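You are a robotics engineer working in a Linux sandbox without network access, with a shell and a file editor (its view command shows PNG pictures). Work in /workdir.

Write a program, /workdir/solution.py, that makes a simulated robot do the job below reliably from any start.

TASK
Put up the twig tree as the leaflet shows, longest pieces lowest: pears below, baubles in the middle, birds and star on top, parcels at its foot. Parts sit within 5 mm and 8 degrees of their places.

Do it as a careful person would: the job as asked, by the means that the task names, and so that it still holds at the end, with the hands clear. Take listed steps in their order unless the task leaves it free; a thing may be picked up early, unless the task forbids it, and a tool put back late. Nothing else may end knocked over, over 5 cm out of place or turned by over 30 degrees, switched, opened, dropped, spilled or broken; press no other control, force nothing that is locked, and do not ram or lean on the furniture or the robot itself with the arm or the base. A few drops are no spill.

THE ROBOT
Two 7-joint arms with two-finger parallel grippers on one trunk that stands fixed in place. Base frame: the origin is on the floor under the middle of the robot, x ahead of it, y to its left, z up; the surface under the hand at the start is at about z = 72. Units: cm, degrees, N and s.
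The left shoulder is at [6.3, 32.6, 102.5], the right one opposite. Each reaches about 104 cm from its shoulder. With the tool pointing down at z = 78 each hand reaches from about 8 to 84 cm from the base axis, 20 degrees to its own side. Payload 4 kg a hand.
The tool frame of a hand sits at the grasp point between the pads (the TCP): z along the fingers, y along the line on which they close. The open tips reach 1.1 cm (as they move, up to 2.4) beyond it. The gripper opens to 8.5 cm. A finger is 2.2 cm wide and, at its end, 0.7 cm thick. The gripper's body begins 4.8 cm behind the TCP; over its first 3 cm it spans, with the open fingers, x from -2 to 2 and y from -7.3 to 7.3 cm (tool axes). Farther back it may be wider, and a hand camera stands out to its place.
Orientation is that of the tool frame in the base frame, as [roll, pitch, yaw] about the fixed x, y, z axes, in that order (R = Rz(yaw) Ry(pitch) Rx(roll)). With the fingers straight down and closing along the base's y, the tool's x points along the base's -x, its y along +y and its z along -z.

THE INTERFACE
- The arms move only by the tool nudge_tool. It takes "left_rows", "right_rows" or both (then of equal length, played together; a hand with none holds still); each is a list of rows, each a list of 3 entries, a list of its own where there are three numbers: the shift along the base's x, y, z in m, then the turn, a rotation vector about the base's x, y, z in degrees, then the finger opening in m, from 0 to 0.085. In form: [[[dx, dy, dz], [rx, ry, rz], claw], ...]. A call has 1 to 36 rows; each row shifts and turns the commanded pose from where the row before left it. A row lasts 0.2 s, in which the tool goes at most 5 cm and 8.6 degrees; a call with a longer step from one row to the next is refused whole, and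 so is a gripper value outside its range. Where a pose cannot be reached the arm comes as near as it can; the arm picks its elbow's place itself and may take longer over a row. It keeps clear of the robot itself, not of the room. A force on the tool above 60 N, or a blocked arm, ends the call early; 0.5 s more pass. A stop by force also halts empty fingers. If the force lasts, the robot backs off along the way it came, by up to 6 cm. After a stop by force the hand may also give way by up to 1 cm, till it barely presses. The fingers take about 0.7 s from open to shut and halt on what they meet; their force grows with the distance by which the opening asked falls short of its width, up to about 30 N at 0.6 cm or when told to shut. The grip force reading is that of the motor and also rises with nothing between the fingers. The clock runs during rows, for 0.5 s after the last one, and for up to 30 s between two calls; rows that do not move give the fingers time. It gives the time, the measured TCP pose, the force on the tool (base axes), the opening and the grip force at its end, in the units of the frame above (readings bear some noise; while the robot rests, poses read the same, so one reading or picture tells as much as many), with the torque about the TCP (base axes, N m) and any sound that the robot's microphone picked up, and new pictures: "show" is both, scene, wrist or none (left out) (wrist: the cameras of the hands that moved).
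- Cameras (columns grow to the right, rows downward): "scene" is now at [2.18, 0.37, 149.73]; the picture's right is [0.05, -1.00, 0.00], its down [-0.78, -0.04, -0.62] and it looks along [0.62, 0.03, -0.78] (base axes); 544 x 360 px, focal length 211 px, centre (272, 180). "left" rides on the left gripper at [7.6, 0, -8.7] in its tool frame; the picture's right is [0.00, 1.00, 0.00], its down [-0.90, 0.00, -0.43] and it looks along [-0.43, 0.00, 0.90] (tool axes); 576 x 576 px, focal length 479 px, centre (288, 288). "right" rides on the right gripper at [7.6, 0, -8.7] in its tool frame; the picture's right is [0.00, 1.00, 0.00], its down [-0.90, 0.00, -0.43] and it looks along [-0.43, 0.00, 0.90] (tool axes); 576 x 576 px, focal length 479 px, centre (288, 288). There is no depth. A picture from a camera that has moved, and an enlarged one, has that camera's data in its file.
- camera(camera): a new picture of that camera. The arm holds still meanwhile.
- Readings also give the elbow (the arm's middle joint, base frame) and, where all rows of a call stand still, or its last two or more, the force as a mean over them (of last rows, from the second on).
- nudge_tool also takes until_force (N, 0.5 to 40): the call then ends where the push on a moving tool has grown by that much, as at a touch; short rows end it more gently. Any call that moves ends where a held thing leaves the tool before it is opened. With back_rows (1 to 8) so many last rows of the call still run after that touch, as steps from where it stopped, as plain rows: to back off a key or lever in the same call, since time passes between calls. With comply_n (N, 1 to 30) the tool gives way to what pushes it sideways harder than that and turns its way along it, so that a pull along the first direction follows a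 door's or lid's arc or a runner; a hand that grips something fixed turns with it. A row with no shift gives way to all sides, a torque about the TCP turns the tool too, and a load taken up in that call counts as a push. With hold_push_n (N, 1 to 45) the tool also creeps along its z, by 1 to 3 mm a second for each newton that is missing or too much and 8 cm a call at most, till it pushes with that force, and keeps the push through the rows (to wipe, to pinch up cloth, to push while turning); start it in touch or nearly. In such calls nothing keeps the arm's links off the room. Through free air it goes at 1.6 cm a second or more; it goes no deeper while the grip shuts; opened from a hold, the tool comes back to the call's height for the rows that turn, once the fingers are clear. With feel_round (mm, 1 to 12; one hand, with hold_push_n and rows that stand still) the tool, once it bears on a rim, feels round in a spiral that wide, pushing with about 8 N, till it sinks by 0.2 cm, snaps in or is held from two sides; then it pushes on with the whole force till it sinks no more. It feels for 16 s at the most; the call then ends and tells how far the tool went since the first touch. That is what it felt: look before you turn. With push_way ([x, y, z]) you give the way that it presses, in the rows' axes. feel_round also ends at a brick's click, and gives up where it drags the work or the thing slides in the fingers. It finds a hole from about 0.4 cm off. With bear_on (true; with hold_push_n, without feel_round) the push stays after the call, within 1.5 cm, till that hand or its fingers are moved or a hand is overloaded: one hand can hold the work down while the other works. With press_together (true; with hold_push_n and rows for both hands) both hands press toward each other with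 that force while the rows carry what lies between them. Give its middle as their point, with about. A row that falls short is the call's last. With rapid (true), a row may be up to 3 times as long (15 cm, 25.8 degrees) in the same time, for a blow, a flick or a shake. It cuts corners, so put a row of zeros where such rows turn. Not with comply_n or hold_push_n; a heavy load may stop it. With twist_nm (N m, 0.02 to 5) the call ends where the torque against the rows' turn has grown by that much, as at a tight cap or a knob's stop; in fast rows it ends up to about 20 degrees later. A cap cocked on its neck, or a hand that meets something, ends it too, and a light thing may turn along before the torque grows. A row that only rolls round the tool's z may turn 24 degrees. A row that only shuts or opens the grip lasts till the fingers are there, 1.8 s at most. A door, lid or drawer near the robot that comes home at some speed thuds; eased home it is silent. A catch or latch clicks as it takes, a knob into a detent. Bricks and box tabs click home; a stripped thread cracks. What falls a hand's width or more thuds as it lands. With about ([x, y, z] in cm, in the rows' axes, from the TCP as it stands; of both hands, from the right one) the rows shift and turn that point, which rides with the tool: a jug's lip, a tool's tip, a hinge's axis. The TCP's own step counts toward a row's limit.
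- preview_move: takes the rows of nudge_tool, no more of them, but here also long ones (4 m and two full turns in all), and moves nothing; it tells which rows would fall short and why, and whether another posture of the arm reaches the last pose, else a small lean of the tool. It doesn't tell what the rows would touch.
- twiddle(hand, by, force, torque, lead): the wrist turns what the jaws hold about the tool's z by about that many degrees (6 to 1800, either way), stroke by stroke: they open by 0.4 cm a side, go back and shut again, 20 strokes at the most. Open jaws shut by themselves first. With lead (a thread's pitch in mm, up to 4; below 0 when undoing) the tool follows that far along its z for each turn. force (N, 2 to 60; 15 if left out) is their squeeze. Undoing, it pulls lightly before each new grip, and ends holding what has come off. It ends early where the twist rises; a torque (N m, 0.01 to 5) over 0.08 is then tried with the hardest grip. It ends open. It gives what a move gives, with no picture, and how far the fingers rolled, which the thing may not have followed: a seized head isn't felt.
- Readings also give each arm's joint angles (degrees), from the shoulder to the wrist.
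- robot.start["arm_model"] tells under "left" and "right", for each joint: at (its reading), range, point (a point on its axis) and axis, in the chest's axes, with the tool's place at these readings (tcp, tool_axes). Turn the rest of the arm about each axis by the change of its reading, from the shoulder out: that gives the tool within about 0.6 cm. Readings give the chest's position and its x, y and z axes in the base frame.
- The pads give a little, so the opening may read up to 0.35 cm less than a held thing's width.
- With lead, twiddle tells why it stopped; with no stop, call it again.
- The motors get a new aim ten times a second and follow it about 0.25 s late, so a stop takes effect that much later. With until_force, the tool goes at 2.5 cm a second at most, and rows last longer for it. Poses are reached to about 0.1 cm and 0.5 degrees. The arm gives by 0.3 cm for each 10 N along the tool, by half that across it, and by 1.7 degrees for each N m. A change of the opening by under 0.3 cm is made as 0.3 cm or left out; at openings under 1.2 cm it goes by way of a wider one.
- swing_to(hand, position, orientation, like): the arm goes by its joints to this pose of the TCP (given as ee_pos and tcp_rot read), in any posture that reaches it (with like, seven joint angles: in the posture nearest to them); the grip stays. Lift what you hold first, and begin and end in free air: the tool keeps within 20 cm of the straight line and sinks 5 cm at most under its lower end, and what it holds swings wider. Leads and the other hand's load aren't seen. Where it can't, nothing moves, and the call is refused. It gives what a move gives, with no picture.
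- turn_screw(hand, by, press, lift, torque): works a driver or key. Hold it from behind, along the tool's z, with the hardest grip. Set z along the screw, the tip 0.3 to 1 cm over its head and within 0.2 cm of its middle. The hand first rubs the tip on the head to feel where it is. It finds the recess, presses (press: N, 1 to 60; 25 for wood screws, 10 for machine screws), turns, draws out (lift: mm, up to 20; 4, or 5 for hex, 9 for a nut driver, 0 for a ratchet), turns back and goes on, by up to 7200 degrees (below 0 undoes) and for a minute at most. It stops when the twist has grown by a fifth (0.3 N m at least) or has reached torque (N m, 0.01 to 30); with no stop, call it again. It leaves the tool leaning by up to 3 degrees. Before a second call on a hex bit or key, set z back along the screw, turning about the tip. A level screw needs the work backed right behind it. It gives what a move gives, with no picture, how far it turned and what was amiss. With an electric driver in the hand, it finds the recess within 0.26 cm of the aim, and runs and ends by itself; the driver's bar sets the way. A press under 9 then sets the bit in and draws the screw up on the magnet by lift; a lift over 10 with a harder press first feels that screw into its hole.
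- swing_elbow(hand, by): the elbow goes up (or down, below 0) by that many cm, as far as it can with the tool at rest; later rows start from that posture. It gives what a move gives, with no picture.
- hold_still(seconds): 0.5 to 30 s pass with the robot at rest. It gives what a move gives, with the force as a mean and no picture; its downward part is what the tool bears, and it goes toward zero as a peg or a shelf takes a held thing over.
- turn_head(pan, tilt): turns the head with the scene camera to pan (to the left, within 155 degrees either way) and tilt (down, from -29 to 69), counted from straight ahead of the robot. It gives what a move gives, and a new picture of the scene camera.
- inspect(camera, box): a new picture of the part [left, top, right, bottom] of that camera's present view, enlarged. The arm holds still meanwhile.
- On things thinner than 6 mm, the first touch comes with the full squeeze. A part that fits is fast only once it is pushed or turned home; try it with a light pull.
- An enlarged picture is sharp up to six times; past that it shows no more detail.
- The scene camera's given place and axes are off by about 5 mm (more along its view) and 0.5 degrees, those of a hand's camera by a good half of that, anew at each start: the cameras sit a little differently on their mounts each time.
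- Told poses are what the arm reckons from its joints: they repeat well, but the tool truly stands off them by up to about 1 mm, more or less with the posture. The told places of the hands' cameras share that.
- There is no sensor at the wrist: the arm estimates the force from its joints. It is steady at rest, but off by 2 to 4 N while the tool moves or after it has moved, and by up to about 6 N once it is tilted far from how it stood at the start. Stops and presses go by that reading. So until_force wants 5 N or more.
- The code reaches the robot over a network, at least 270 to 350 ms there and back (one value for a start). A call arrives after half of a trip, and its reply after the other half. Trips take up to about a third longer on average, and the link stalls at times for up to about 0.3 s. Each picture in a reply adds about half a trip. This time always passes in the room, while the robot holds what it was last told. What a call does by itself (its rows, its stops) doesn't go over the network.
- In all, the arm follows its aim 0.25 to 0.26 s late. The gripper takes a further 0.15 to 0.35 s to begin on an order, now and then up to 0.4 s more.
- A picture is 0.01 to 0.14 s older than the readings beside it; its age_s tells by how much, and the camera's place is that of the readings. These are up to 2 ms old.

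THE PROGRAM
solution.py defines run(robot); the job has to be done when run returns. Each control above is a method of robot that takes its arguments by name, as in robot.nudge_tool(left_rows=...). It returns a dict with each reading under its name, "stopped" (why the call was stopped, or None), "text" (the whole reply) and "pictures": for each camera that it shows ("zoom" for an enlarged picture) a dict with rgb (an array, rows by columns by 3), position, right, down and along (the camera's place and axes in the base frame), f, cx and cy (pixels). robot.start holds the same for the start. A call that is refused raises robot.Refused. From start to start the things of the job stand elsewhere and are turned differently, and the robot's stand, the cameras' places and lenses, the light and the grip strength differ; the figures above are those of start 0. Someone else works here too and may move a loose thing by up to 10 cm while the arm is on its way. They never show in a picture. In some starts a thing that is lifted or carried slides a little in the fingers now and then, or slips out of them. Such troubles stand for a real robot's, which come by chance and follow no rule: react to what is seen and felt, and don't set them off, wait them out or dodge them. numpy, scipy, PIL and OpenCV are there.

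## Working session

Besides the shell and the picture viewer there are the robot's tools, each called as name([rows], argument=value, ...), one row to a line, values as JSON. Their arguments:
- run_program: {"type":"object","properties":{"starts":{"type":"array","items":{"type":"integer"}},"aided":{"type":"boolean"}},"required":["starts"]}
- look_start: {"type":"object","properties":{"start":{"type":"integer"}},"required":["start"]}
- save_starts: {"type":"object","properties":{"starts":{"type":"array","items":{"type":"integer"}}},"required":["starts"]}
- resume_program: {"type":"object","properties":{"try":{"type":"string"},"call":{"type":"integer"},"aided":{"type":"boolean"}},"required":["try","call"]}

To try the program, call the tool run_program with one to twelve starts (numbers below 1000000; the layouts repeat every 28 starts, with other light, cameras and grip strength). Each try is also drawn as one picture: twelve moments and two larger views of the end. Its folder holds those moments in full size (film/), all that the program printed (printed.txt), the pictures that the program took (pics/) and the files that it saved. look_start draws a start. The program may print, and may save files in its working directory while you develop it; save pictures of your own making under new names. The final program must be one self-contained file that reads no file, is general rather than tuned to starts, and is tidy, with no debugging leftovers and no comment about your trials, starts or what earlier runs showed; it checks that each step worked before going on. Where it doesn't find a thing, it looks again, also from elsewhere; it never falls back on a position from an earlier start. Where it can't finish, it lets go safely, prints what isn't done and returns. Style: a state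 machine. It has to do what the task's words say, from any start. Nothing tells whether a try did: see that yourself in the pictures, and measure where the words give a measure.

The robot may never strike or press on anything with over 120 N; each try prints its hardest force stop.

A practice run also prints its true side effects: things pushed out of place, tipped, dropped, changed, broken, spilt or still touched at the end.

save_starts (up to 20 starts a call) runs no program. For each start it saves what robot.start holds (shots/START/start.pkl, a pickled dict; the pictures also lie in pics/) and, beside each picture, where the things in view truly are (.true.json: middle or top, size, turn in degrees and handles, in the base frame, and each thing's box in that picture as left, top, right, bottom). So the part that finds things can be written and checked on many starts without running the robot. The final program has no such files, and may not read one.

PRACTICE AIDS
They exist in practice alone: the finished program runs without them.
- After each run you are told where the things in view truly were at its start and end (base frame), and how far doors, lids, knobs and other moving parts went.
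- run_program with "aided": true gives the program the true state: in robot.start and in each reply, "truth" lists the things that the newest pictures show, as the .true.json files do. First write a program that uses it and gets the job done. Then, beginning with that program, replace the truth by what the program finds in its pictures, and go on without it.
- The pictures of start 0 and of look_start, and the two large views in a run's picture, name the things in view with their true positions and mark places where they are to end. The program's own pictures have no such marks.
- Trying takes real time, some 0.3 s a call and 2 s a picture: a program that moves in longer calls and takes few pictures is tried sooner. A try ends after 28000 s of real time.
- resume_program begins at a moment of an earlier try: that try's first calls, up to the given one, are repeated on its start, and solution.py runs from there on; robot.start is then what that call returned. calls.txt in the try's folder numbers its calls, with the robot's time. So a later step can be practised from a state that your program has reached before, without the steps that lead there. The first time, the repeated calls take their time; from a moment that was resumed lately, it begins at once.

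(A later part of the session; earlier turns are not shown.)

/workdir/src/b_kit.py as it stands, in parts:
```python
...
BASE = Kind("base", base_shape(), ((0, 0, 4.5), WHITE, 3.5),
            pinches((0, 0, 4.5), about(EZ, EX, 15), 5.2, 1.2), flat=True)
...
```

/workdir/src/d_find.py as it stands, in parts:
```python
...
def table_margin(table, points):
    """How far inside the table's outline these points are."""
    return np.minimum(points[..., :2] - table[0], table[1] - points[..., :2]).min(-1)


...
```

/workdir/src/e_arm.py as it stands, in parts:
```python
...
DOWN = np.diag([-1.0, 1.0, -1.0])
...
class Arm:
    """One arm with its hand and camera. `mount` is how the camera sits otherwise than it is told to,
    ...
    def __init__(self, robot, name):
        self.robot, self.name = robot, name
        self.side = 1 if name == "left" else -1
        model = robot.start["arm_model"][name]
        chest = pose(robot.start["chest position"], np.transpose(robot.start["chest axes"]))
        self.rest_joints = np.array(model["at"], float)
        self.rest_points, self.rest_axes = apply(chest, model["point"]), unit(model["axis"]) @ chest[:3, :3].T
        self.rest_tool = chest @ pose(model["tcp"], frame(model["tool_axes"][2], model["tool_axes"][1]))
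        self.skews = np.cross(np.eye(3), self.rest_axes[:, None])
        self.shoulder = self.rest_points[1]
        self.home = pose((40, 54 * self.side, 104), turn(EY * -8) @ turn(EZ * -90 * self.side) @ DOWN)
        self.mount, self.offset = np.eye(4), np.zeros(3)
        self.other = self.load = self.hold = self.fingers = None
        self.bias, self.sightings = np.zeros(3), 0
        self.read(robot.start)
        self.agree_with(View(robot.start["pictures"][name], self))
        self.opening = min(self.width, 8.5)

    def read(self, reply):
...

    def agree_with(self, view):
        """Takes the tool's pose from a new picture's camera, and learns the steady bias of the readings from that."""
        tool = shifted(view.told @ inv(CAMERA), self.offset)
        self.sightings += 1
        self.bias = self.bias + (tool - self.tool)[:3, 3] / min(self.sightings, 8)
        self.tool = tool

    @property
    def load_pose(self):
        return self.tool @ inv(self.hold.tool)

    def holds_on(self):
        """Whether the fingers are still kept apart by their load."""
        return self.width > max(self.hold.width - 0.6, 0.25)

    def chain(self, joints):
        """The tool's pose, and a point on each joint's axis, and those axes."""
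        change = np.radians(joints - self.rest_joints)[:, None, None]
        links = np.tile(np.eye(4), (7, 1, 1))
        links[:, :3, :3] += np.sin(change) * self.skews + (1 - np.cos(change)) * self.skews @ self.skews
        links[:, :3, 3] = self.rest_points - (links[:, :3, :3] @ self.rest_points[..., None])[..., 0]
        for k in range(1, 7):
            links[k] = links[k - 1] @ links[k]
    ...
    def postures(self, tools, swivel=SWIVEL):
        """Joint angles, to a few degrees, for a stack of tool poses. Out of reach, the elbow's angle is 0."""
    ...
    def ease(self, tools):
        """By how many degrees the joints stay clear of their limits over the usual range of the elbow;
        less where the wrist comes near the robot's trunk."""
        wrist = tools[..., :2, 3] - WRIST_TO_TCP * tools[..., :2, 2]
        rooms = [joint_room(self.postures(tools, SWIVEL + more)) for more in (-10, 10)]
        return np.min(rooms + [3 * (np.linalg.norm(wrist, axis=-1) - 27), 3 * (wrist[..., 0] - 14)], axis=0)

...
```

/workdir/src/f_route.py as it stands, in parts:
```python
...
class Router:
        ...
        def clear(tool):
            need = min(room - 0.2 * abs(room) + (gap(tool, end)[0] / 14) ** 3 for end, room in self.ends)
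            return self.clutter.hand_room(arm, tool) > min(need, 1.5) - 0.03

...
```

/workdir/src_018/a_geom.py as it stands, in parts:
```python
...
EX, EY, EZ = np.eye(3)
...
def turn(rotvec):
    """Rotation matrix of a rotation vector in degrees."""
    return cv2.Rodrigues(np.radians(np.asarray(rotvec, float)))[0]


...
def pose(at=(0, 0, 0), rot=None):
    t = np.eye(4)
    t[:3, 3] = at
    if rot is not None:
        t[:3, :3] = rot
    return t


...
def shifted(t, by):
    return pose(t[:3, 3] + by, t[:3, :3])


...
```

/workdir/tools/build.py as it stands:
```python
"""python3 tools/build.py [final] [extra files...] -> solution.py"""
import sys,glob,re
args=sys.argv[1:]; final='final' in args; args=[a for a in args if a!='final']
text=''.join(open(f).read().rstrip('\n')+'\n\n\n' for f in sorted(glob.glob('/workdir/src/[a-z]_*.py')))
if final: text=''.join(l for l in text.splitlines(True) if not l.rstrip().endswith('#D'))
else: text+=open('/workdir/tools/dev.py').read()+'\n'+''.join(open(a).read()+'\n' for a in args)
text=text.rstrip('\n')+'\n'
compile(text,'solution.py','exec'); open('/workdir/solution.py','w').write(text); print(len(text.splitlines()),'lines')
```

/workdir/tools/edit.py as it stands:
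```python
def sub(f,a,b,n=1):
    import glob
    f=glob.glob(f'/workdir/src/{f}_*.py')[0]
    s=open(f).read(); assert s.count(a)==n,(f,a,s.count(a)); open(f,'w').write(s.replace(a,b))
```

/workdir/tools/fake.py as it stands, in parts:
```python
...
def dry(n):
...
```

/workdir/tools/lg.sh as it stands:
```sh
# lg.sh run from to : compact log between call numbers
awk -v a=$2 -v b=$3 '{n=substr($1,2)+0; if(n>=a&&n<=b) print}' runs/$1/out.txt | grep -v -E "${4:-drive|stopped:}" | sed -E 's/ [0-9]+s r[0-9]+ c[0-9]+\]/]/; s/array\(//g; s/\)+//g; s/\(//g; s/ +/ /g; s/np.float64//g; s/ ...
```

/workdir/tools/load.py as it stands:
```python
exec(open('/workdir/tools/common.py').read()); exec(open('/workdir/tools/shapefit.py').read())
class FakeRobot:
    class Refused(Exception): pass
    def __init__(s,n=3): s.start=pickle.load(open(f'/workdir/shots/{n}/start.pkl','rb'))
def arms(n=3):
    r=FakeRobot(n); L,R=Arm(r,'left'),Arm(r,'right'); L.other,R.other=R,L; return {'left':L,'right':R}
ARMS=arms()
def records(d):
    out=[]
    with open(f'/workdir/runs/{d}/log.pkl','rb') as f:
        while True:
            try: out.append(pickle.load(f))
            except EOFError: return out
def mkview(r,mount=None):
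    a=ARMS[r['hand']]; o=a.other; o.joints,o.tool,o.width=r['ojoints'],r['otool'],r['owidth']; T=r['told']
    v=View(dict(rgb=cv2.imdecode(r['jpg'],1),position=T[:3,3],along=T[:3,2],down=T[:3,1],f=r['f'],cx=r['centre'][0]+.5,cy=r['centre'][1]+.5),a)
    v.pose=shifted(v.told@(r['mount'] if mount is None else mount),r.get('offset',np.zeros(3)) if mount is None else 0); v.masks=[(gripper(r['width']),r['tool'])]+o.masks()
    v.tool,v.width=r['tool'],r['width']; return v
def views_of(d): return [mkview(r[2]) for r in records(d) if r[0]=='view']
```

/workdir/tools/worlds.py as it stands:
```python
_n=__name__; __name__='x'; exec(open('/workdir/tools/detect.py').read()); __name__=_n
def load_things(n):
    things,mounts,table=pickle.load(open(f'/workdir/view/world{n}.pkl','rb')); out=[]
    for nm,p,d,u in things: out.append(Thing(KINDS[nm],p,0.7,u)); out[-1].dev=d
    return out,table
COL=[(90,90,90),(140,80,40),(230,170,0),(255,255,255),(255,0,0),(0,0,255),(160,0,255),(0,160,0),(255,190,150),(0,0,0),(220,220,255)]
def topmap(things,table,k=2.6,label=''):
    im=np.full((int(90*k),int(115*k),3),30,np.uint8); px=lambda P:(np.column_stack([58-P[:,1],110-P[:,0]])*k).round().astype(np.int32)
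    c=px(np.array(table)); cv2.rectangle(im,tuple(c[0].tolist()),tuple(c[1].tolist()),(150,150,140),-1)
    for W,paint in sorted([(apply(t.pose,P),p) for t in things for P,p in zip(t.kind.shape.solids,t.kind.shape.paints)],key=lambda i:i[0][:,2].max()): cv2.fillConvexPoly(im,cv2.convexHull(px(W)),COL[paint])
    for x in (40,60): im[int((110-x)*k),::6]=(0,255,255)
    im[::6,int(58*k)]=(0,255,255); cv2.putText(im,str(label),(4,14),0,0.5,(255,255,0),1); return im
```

View /workdir/view/a.png

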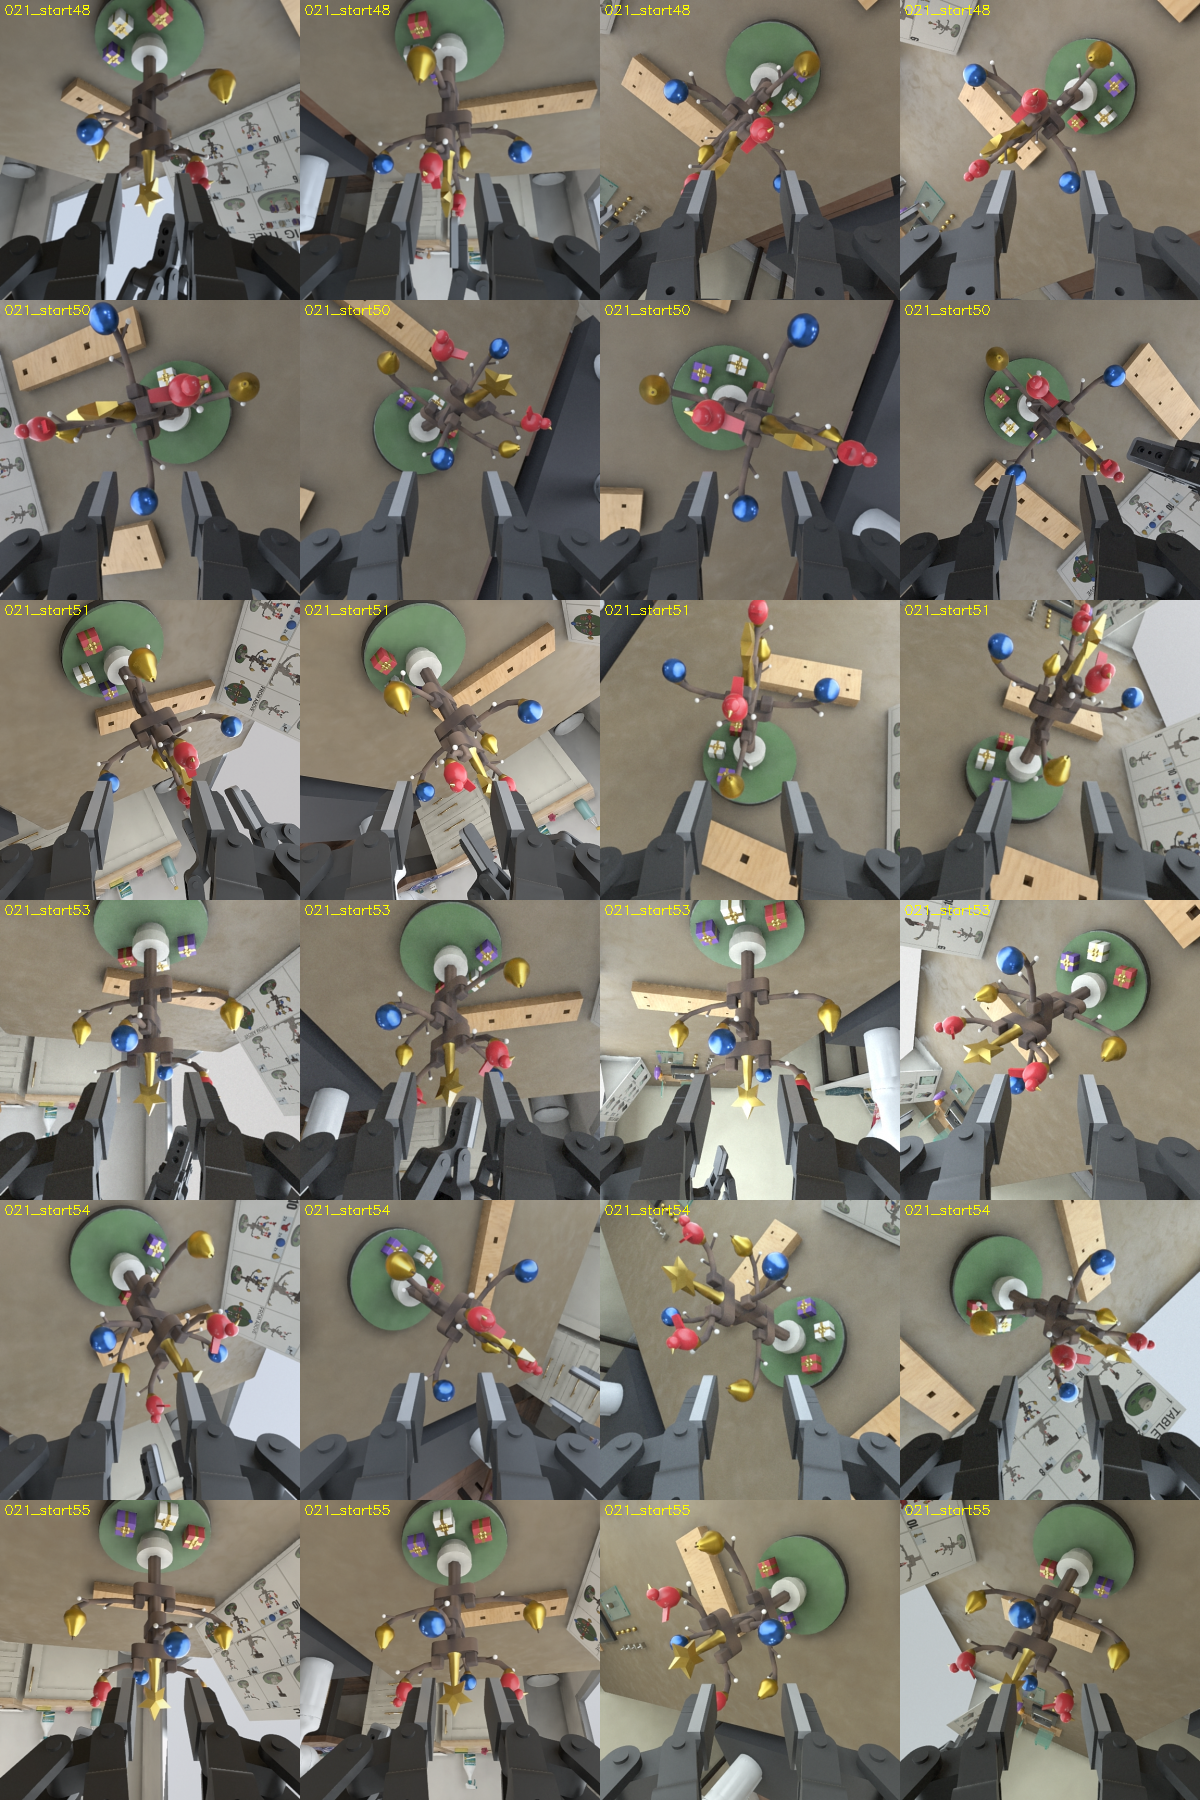

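```bash
cd /workdir && bash tools/lg.sh 021_start50 708 730 'drive' | cut -c1-170 | grep -v "^.\{0,8\}loc" ; grep -E "SITS (bird|star|short)" runs/021_start50/out.txt | cut -c1-120;  bash tools/lg.sh 021_start51 100 125 'xx' | cut -c1-200 | head -30; bash tools/lg.sh 021_start51 255 266 'drive' | cut -c1-200
```

```text
[708] == VERIFY bird
[708] SITS bird [-0.03 -0.03 0.02 0.24 0.69 -0.45]
[708] == CHOOSE bird
[708] == INSPECT bird
[717] INSPECT red parcel True [0.01 -0.08 0.02 -0.7 0.09 -1.61]
[717] INSPECT white parcel True [-0.03 0.09 0.05 0.58 -0.25 -0.48]
[717] INSPECT purple parcel True [0.01 0.06 -0.03 -0.19 0.27 -1.12]
[717] INSPECT long trunk piece True [-0.02 -0.03 -0. 0. 0.34 0.37]
[717] INSPECT long branch True [0.07 -0.01 -0.04 0.81 1.51 0.51]
[717] INSPECT long branch True [0.13 -0.02 0.03 0.54 1.24 0.46]
[717] INSPECT medium trunk piece False [0. 0. 0. 0. 0. 0.]
[717] INSPECT medium branch True [0.11 -0.1 0.02 0.19 1.33 0.81]
[717] INSPECT medium branch True [0.01 -0.15 -0.07 -0.26 -1.13 1.93]
[717] INSPECT short trunk piece True [0.09 -0.01 -0.01 -0.51 -0.44 0.27]
[717] INSPECT short branch True [0.06 0.04 0. 0.68 0.88 -0.09]
[717] INSPECT short branch True [0.08 0.03 -0. 0.54 1.79 0.01]
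[717] INSPECT star True [0.07 0.01 -0.05 0.53 -0.17 -0.1 ]
[717] INSPECT pear True [-0.07 0.16 -0.06 0.39 2.73 -0.01]
[717] INSPECT pear True [-0.07 -0.06 0.01 -1.59 2.06 0.03]
[717] INSPECT bauble True [0.01 -0.09 -0.03 0.09 0.32 -0. ]
[717] INSPECT bauble True [0.17 -0.3 -0.24 -0.01 0.27 0. ]
[717] INSPECT bird True [-0.06 -0.06 0.01 1.08 0.82 3.8 ]
[717] INSPECT bird True [-0.1 0.06 0.01 1.21 1.01 -1.56]
[725] INSPECT medium trunk piece True [0.05 0. -0.06 -0.17 0.04 -0.61]
[725] INSPECT bauble True [0.19 -0.15 -0.2 -0.85 0.3 0. ]
[725] == CHOOSE bird
[725] == FINISH bird
[429 1004s r1181 c224] SITS short trunk piece [-0.01 -0.02 -0.01 -0.23 -0.13  0.24]
[480 1166s r1394 c286] SITS short branch [ 0.09 -0.01  0.01  0.33  1.72  0.82]
[521 1287s r1556 c332] SITS short branch [ 0.08 -0.01  0.02  0.06  1.09 -0.19]
[540 1322s r1589 c335] SITS star [-0.    0.03 -0.02  0.2  -0.49 -0.2 ]
[686 1683s r1962 c385] SITS bird [-0.1   0.04 -0.01  0.01  1.25 -0.75]
[708 1727s r2008 c387] SITS bird [-0.03 -0.03  0.02  0.24  0.69 -0.45]
[100] EXAMINE pear 4 0.63 False [0.84 0.33 -0.43] [-0.24 0.88 -0.41] [-0.04 0.03 -0.04]
[100] == CHOOSE 
[100] == MAKE_ROOM 
[100] site [55.04 3.89 71.95] [63.04 1.89 71.95]
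[100] == MOVE_BASE 
[100] haul 1.215744915937526 left
[101] drive left 15 0.10553913150244108, 0.06493610788723907 [-1.2 61.5 -63.7 80.1 66.1 60.7 -42.1] 54
[102] loc 1.2s | base v40:0.10/501 [-.18 2.37 -.01 -0.0 -0.0 2.0]
[102] !! TROUBLE the base is not where it was 
[102] == RECOVER 
[103] == LOOK_AGAIN 
[104] drive left 7 0.12473009194001494, 0.20111953908666585 [-14. 43.3 -57.3 107.6 71. 30.2 -104.3] 37
[106] drive left 2 0.1001468815897748, 0.19867972771258546 [-16.9 57.6 -70.9 85.5 54.2 55. -77.9] 57
[108] drive right 15 0.07787519790997466, 0.0915903619734174 [-27.8 73.6 -83.4 86.5 56.8 51.4 -10.4] 76
[110] drive right 6 0.09338265688091295, 0.23092169893814854 [29.7 29.8 0.9 116.7 45.6 -4.4 -80.5] 0
[111] loc 4.3s | base v44:0.09/455 v43:0.09/437 v41:0.11/452 v42:0.10/442 [-.05 2.22 .01 -0.0 -0.1 0.0]
[111] loc 0.1s | trunk holder v42:0.92/166 v41:0.90/180 v43:0.75/130 [.03 -.14 -.04 0.1 -0.1 0.0]
[111] loc 0.1s | short trunk piece v43:0.66/238 v41:0.85/194 v42:0.76/192 [-.07 -.02 -.05 0.0 -0.1 0.1]
[111] == CHOOSE 
[111] == MAKE_ROOM 
[111] site [55.73 2.89 71.95] [67.73 6.89 71.95]
[111] == MOVE_BASE 
[111] haul 1.4335826435246997 left
[111] swing home right [29.7 29.8 0.9 116.7 45.6 -4.4 -80.5]
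[115] drive right 1 0.13491107650153286, 0.3743054839649338 [-90.7 36. -91.9 97.1 37.1 77.6 -95.3] 49
[116] drive left 28 0.13539008561767135, 0.319732869942502 [-9.7 64.3 -69.6 97.2 97.1 58.8 100.6] 59
[117] loc 0.1s | base v45:0.87/522 [.00 .02 .05 0.0 -0.1 0.0]
[119] grip left base 5.2 5.14 [-0.7 -1.2 0.1]
[123] loc 0.0s | base v46:0.87/469 [.02 .16 .01 0.0 0.0 2.7]
[123] == CHOOSE 
[255] == VERIFY long branch
[255] loc 0.1s | long branch v94:0.85/140 v95:0.76/122 [.06 .03 .01 -0.1 1.5 0.6] | long trunk piece v94:0.85/159 v95:0.68/106 [-.02 .05 -.01 0.3 0.3 0.1] cam[-.03 -.04 -.01 0.1 -0.0 0.0]
[255] SITS long branch [0.08 -0.01 0.01 -0.07 1.46 -0.08]
[255] == CHOOSE long branch
[255] options [inf]
[255] == REARRANGE long branch
[255] == PICK_UP 
[255] pick long branch [83.28 28.52 73.7 ] 2.7 left 0.7 2.0999999999999996 [0.37 0.13 -0.92]
[258] loc 0.0s | long branch v96:0.83/135 [.13 .05 .02 1.3 0.1 0.2]
[260] grip left long branch 0.7 0.0 [-0.7 -0.2 5.1]
[261] !! TROUBLE the fingers missed the long branch 
[261] == RECOVER 
[262] == CHOOSE 
[262] options [inf]
[262] == REARRANGE long branch
[262] == PICK_UP 
[262] pick long branch [83.31 28.65 73.66] 3.6 left 0.7 2.0999999999999996 [0.23 -0.09 -0.97]
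[265] loc 0.4s | long branch v97:0.23/135 [-.24 -.16 .36 -2.9 6.2 -3.3]
[265] !! TROUBLE the long branch is not where it was 
[265] == RECOVER 
[266] == LOOK_AGAIN 
```

```bash
cd /workdir && cat > exp/m1.py <<'EOF'
_m=__name__; __name__='x'; exec(open('/workdir/tools/fake.py').read()); __name__=_m
M=[]; _play=Arm.play; TB=[None]
def play2(arm,path,**o):
    if arm.load and arm.load.kind is not BASE:
        for T in path: M.append((table_margin(TB[0],T[:3,3]),T[2,3]-72,*T[:2,3]))
    _play(arm,path,**o)
Arm.play=play2
for n in map(int,sys.argv[1:]):
    TB[0]=load_things(n)[1]; M.clear(); dry(n); A=np.array(M)
    print('  table',TB[0].ravel(),'rows',len(A),'margin<0 %.3f <5 %.3f <10 %.3f'%tuple((A[:,0]<m).mean() for m in (0,5,10)),'h>25 %.2f'%(A[:,1]>25).mean(),'min x',A[:,2].min().round(0),'max|y|',abs(A[:,3]).max().round(0))
EOF
(python3 exp/m1.py 1 3 8 17 25 & python3 exp/m1.py 18 13 4 10 22; wait) | grep table; grep -h "left the tool" runs/*/out.txt | grep TROUBLE | wc -l
```

```text
  table [ 25.  -54.5 100.   67.5] rows 960 margin<0 0.000 <5 0.000 <10 0.024 h>25 0.26 min x 34.0 max|y| 42.0
  table [ 25.5 -67.  104.5  67.5] rows 905 margin<0 0.000 <5 0.000 <10 0.000 h>25 0.23 min x 37.0 max|y| 53.0
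  table [ 25.5 -67.  105.   67. ] rows 936 margin<0 0.000 <5 0.000 <10 0.000 h>25 0.27 min x 41.0 max|y| 52.0
  table [ 25.  -64.5  99.5  67.5] rows 970 margin<0 0.000 <5 0.000 <10 0.012 h>25 0.28 min x 32.0 max|y| 46.0
  table [ 25.  -64.5  99.5  67.5] rows 965 margin<0 0.000 <5 0.000 <10 0.000 h>25 0.23 min x 35.0 max|y| 43.0
  table [ 25.5 -59.5 104.5  67. ] rows 1029 margin<0 0.000 <5 0.000 <10 0.000 h>25 0.26 min x 37.0 max|y| 48.0
  table [ 25.5 -54.5 100.   67. ] rows 952 margin<0 0.006 <5 0.009 <10 0.023 h>25 0.22 min x 33.0 max|y| 60.0
  table [ 25.  -54.5  99.5  67. ] rows 1039 margin<0 0.000 <5 0.000 <10 0.007 h>25 0.30 min x 34.0 max|y| 50.0
  table [ 25.  -49.5  99.5  66.5] rows 931 margin<0 0.000 <5 0.000 <10 0.014 h>25 0.25 min x 31.0 max|y| 47.0
  table [ 24.5 -49.5  99.5  67.5] rows 1013 margin<0 0.000 <5 0.000 <10 0.000 h>25 0.29 min x 35.0 max|y| 50.0
13
```

```bash
cd /workdir && cat > /tmp/e8.py <<'EOF'
exec(open('tools/edit.py').read())
sub('e','''        self.home = pose((40, 54 * self.side, 104), turn(EY * -8) @ turn(EZ * -90 * self.side) @ DOWN)
''','')
sub('e','''    @property
    def load_pose(self):''','''    @property
    def home(self):
        """Where the hand waits, out of the way; with a load it stays over the table."""
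        spot = (42, 41 * self.side, 104) if self.load else (40, 54 * self.side, 104)
        return pose(spot, turn(EY * -8) @ turn(EZ * -90 * self.side) @ DOWN)

    @property
    def load_pose(self):''')
EOF
python3 /tmp/e8.py; cat > /tmp/t3.py <<'EOF'
exec(open('/workdir/tools/load.py').read())
for a in ARMS.values():
    for l in (None,1):
        a.load=l; print(a.postures(a.home).round(0),a.ease(a.home),a.ease(shifted(a.home,8*EZ)))
EOF
python3 /tmp/t3.py; (python3 tools/fake.py 4 7 & python3 tools/fake.py 10 22; wait); python3 tools/build.py
```

```text
[ -93.   38.  -99.   99.   39.   80. -100.] 27.742968648956037 17.52485525730401
[ -78.   37. -106.  105.   40.   81. -124.] 27.08314877953056 16.91604078087488
[ -93.   38.  -99.   99.   39.   81. -100.] 27.70245454274192 17.491975384581607
[ -77.   37. -106.  105.   40.   81. -124.] 27.045705548321365 16.889789557900002
4 44s [67.  5.] [55.  3.] put 2 ho 3 swing4 rows2614 elbow26 cal5 insp44 The tree is up.
10 44s [61. 11.] [49. 11.] put 2 ho 2 swing4 rows2464 elbow29 cal5 insp44 The tree is up.
7 54s [71. -6.] [53. -6.] put 3 ho 3 swing4 rows2612 elbow42 cal5 insp44 The tree is up.
22 121s [61. 15.] [45. 13.] put 3 ho 2 swing4 rows2680 elbow31 cal5 insp44 The tree is up.
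2816 lines
```

```bash
cd /workdir && ls && wc -l src/*.py solution.py && ls runs | tail -20
```

```text
exp
pics
runs
shots
solution.py
src
src_018
start0
tools
view
   238 src/a_geom.py
   372 src/b_kit.py
   310 src/c_fit.py
   298 src/d_find.py
   267 src/e_arm.py
   138 src/f_route.py
   101 src/g_scene.py
   335 src/h_plan.py
   454 src/i_work.py
   253 src/j_job.py
  2816 solution.py
  5582 total
016_start24
016_start6
017_start11
017_start12
017_start19
017_start24
018_start41
018_start43
018_start45
018_start46
019_start12
019_start3
020_start8
020_start9
021_start48
021_start50
021_start51
021_start53
021_start54
021_start55
```

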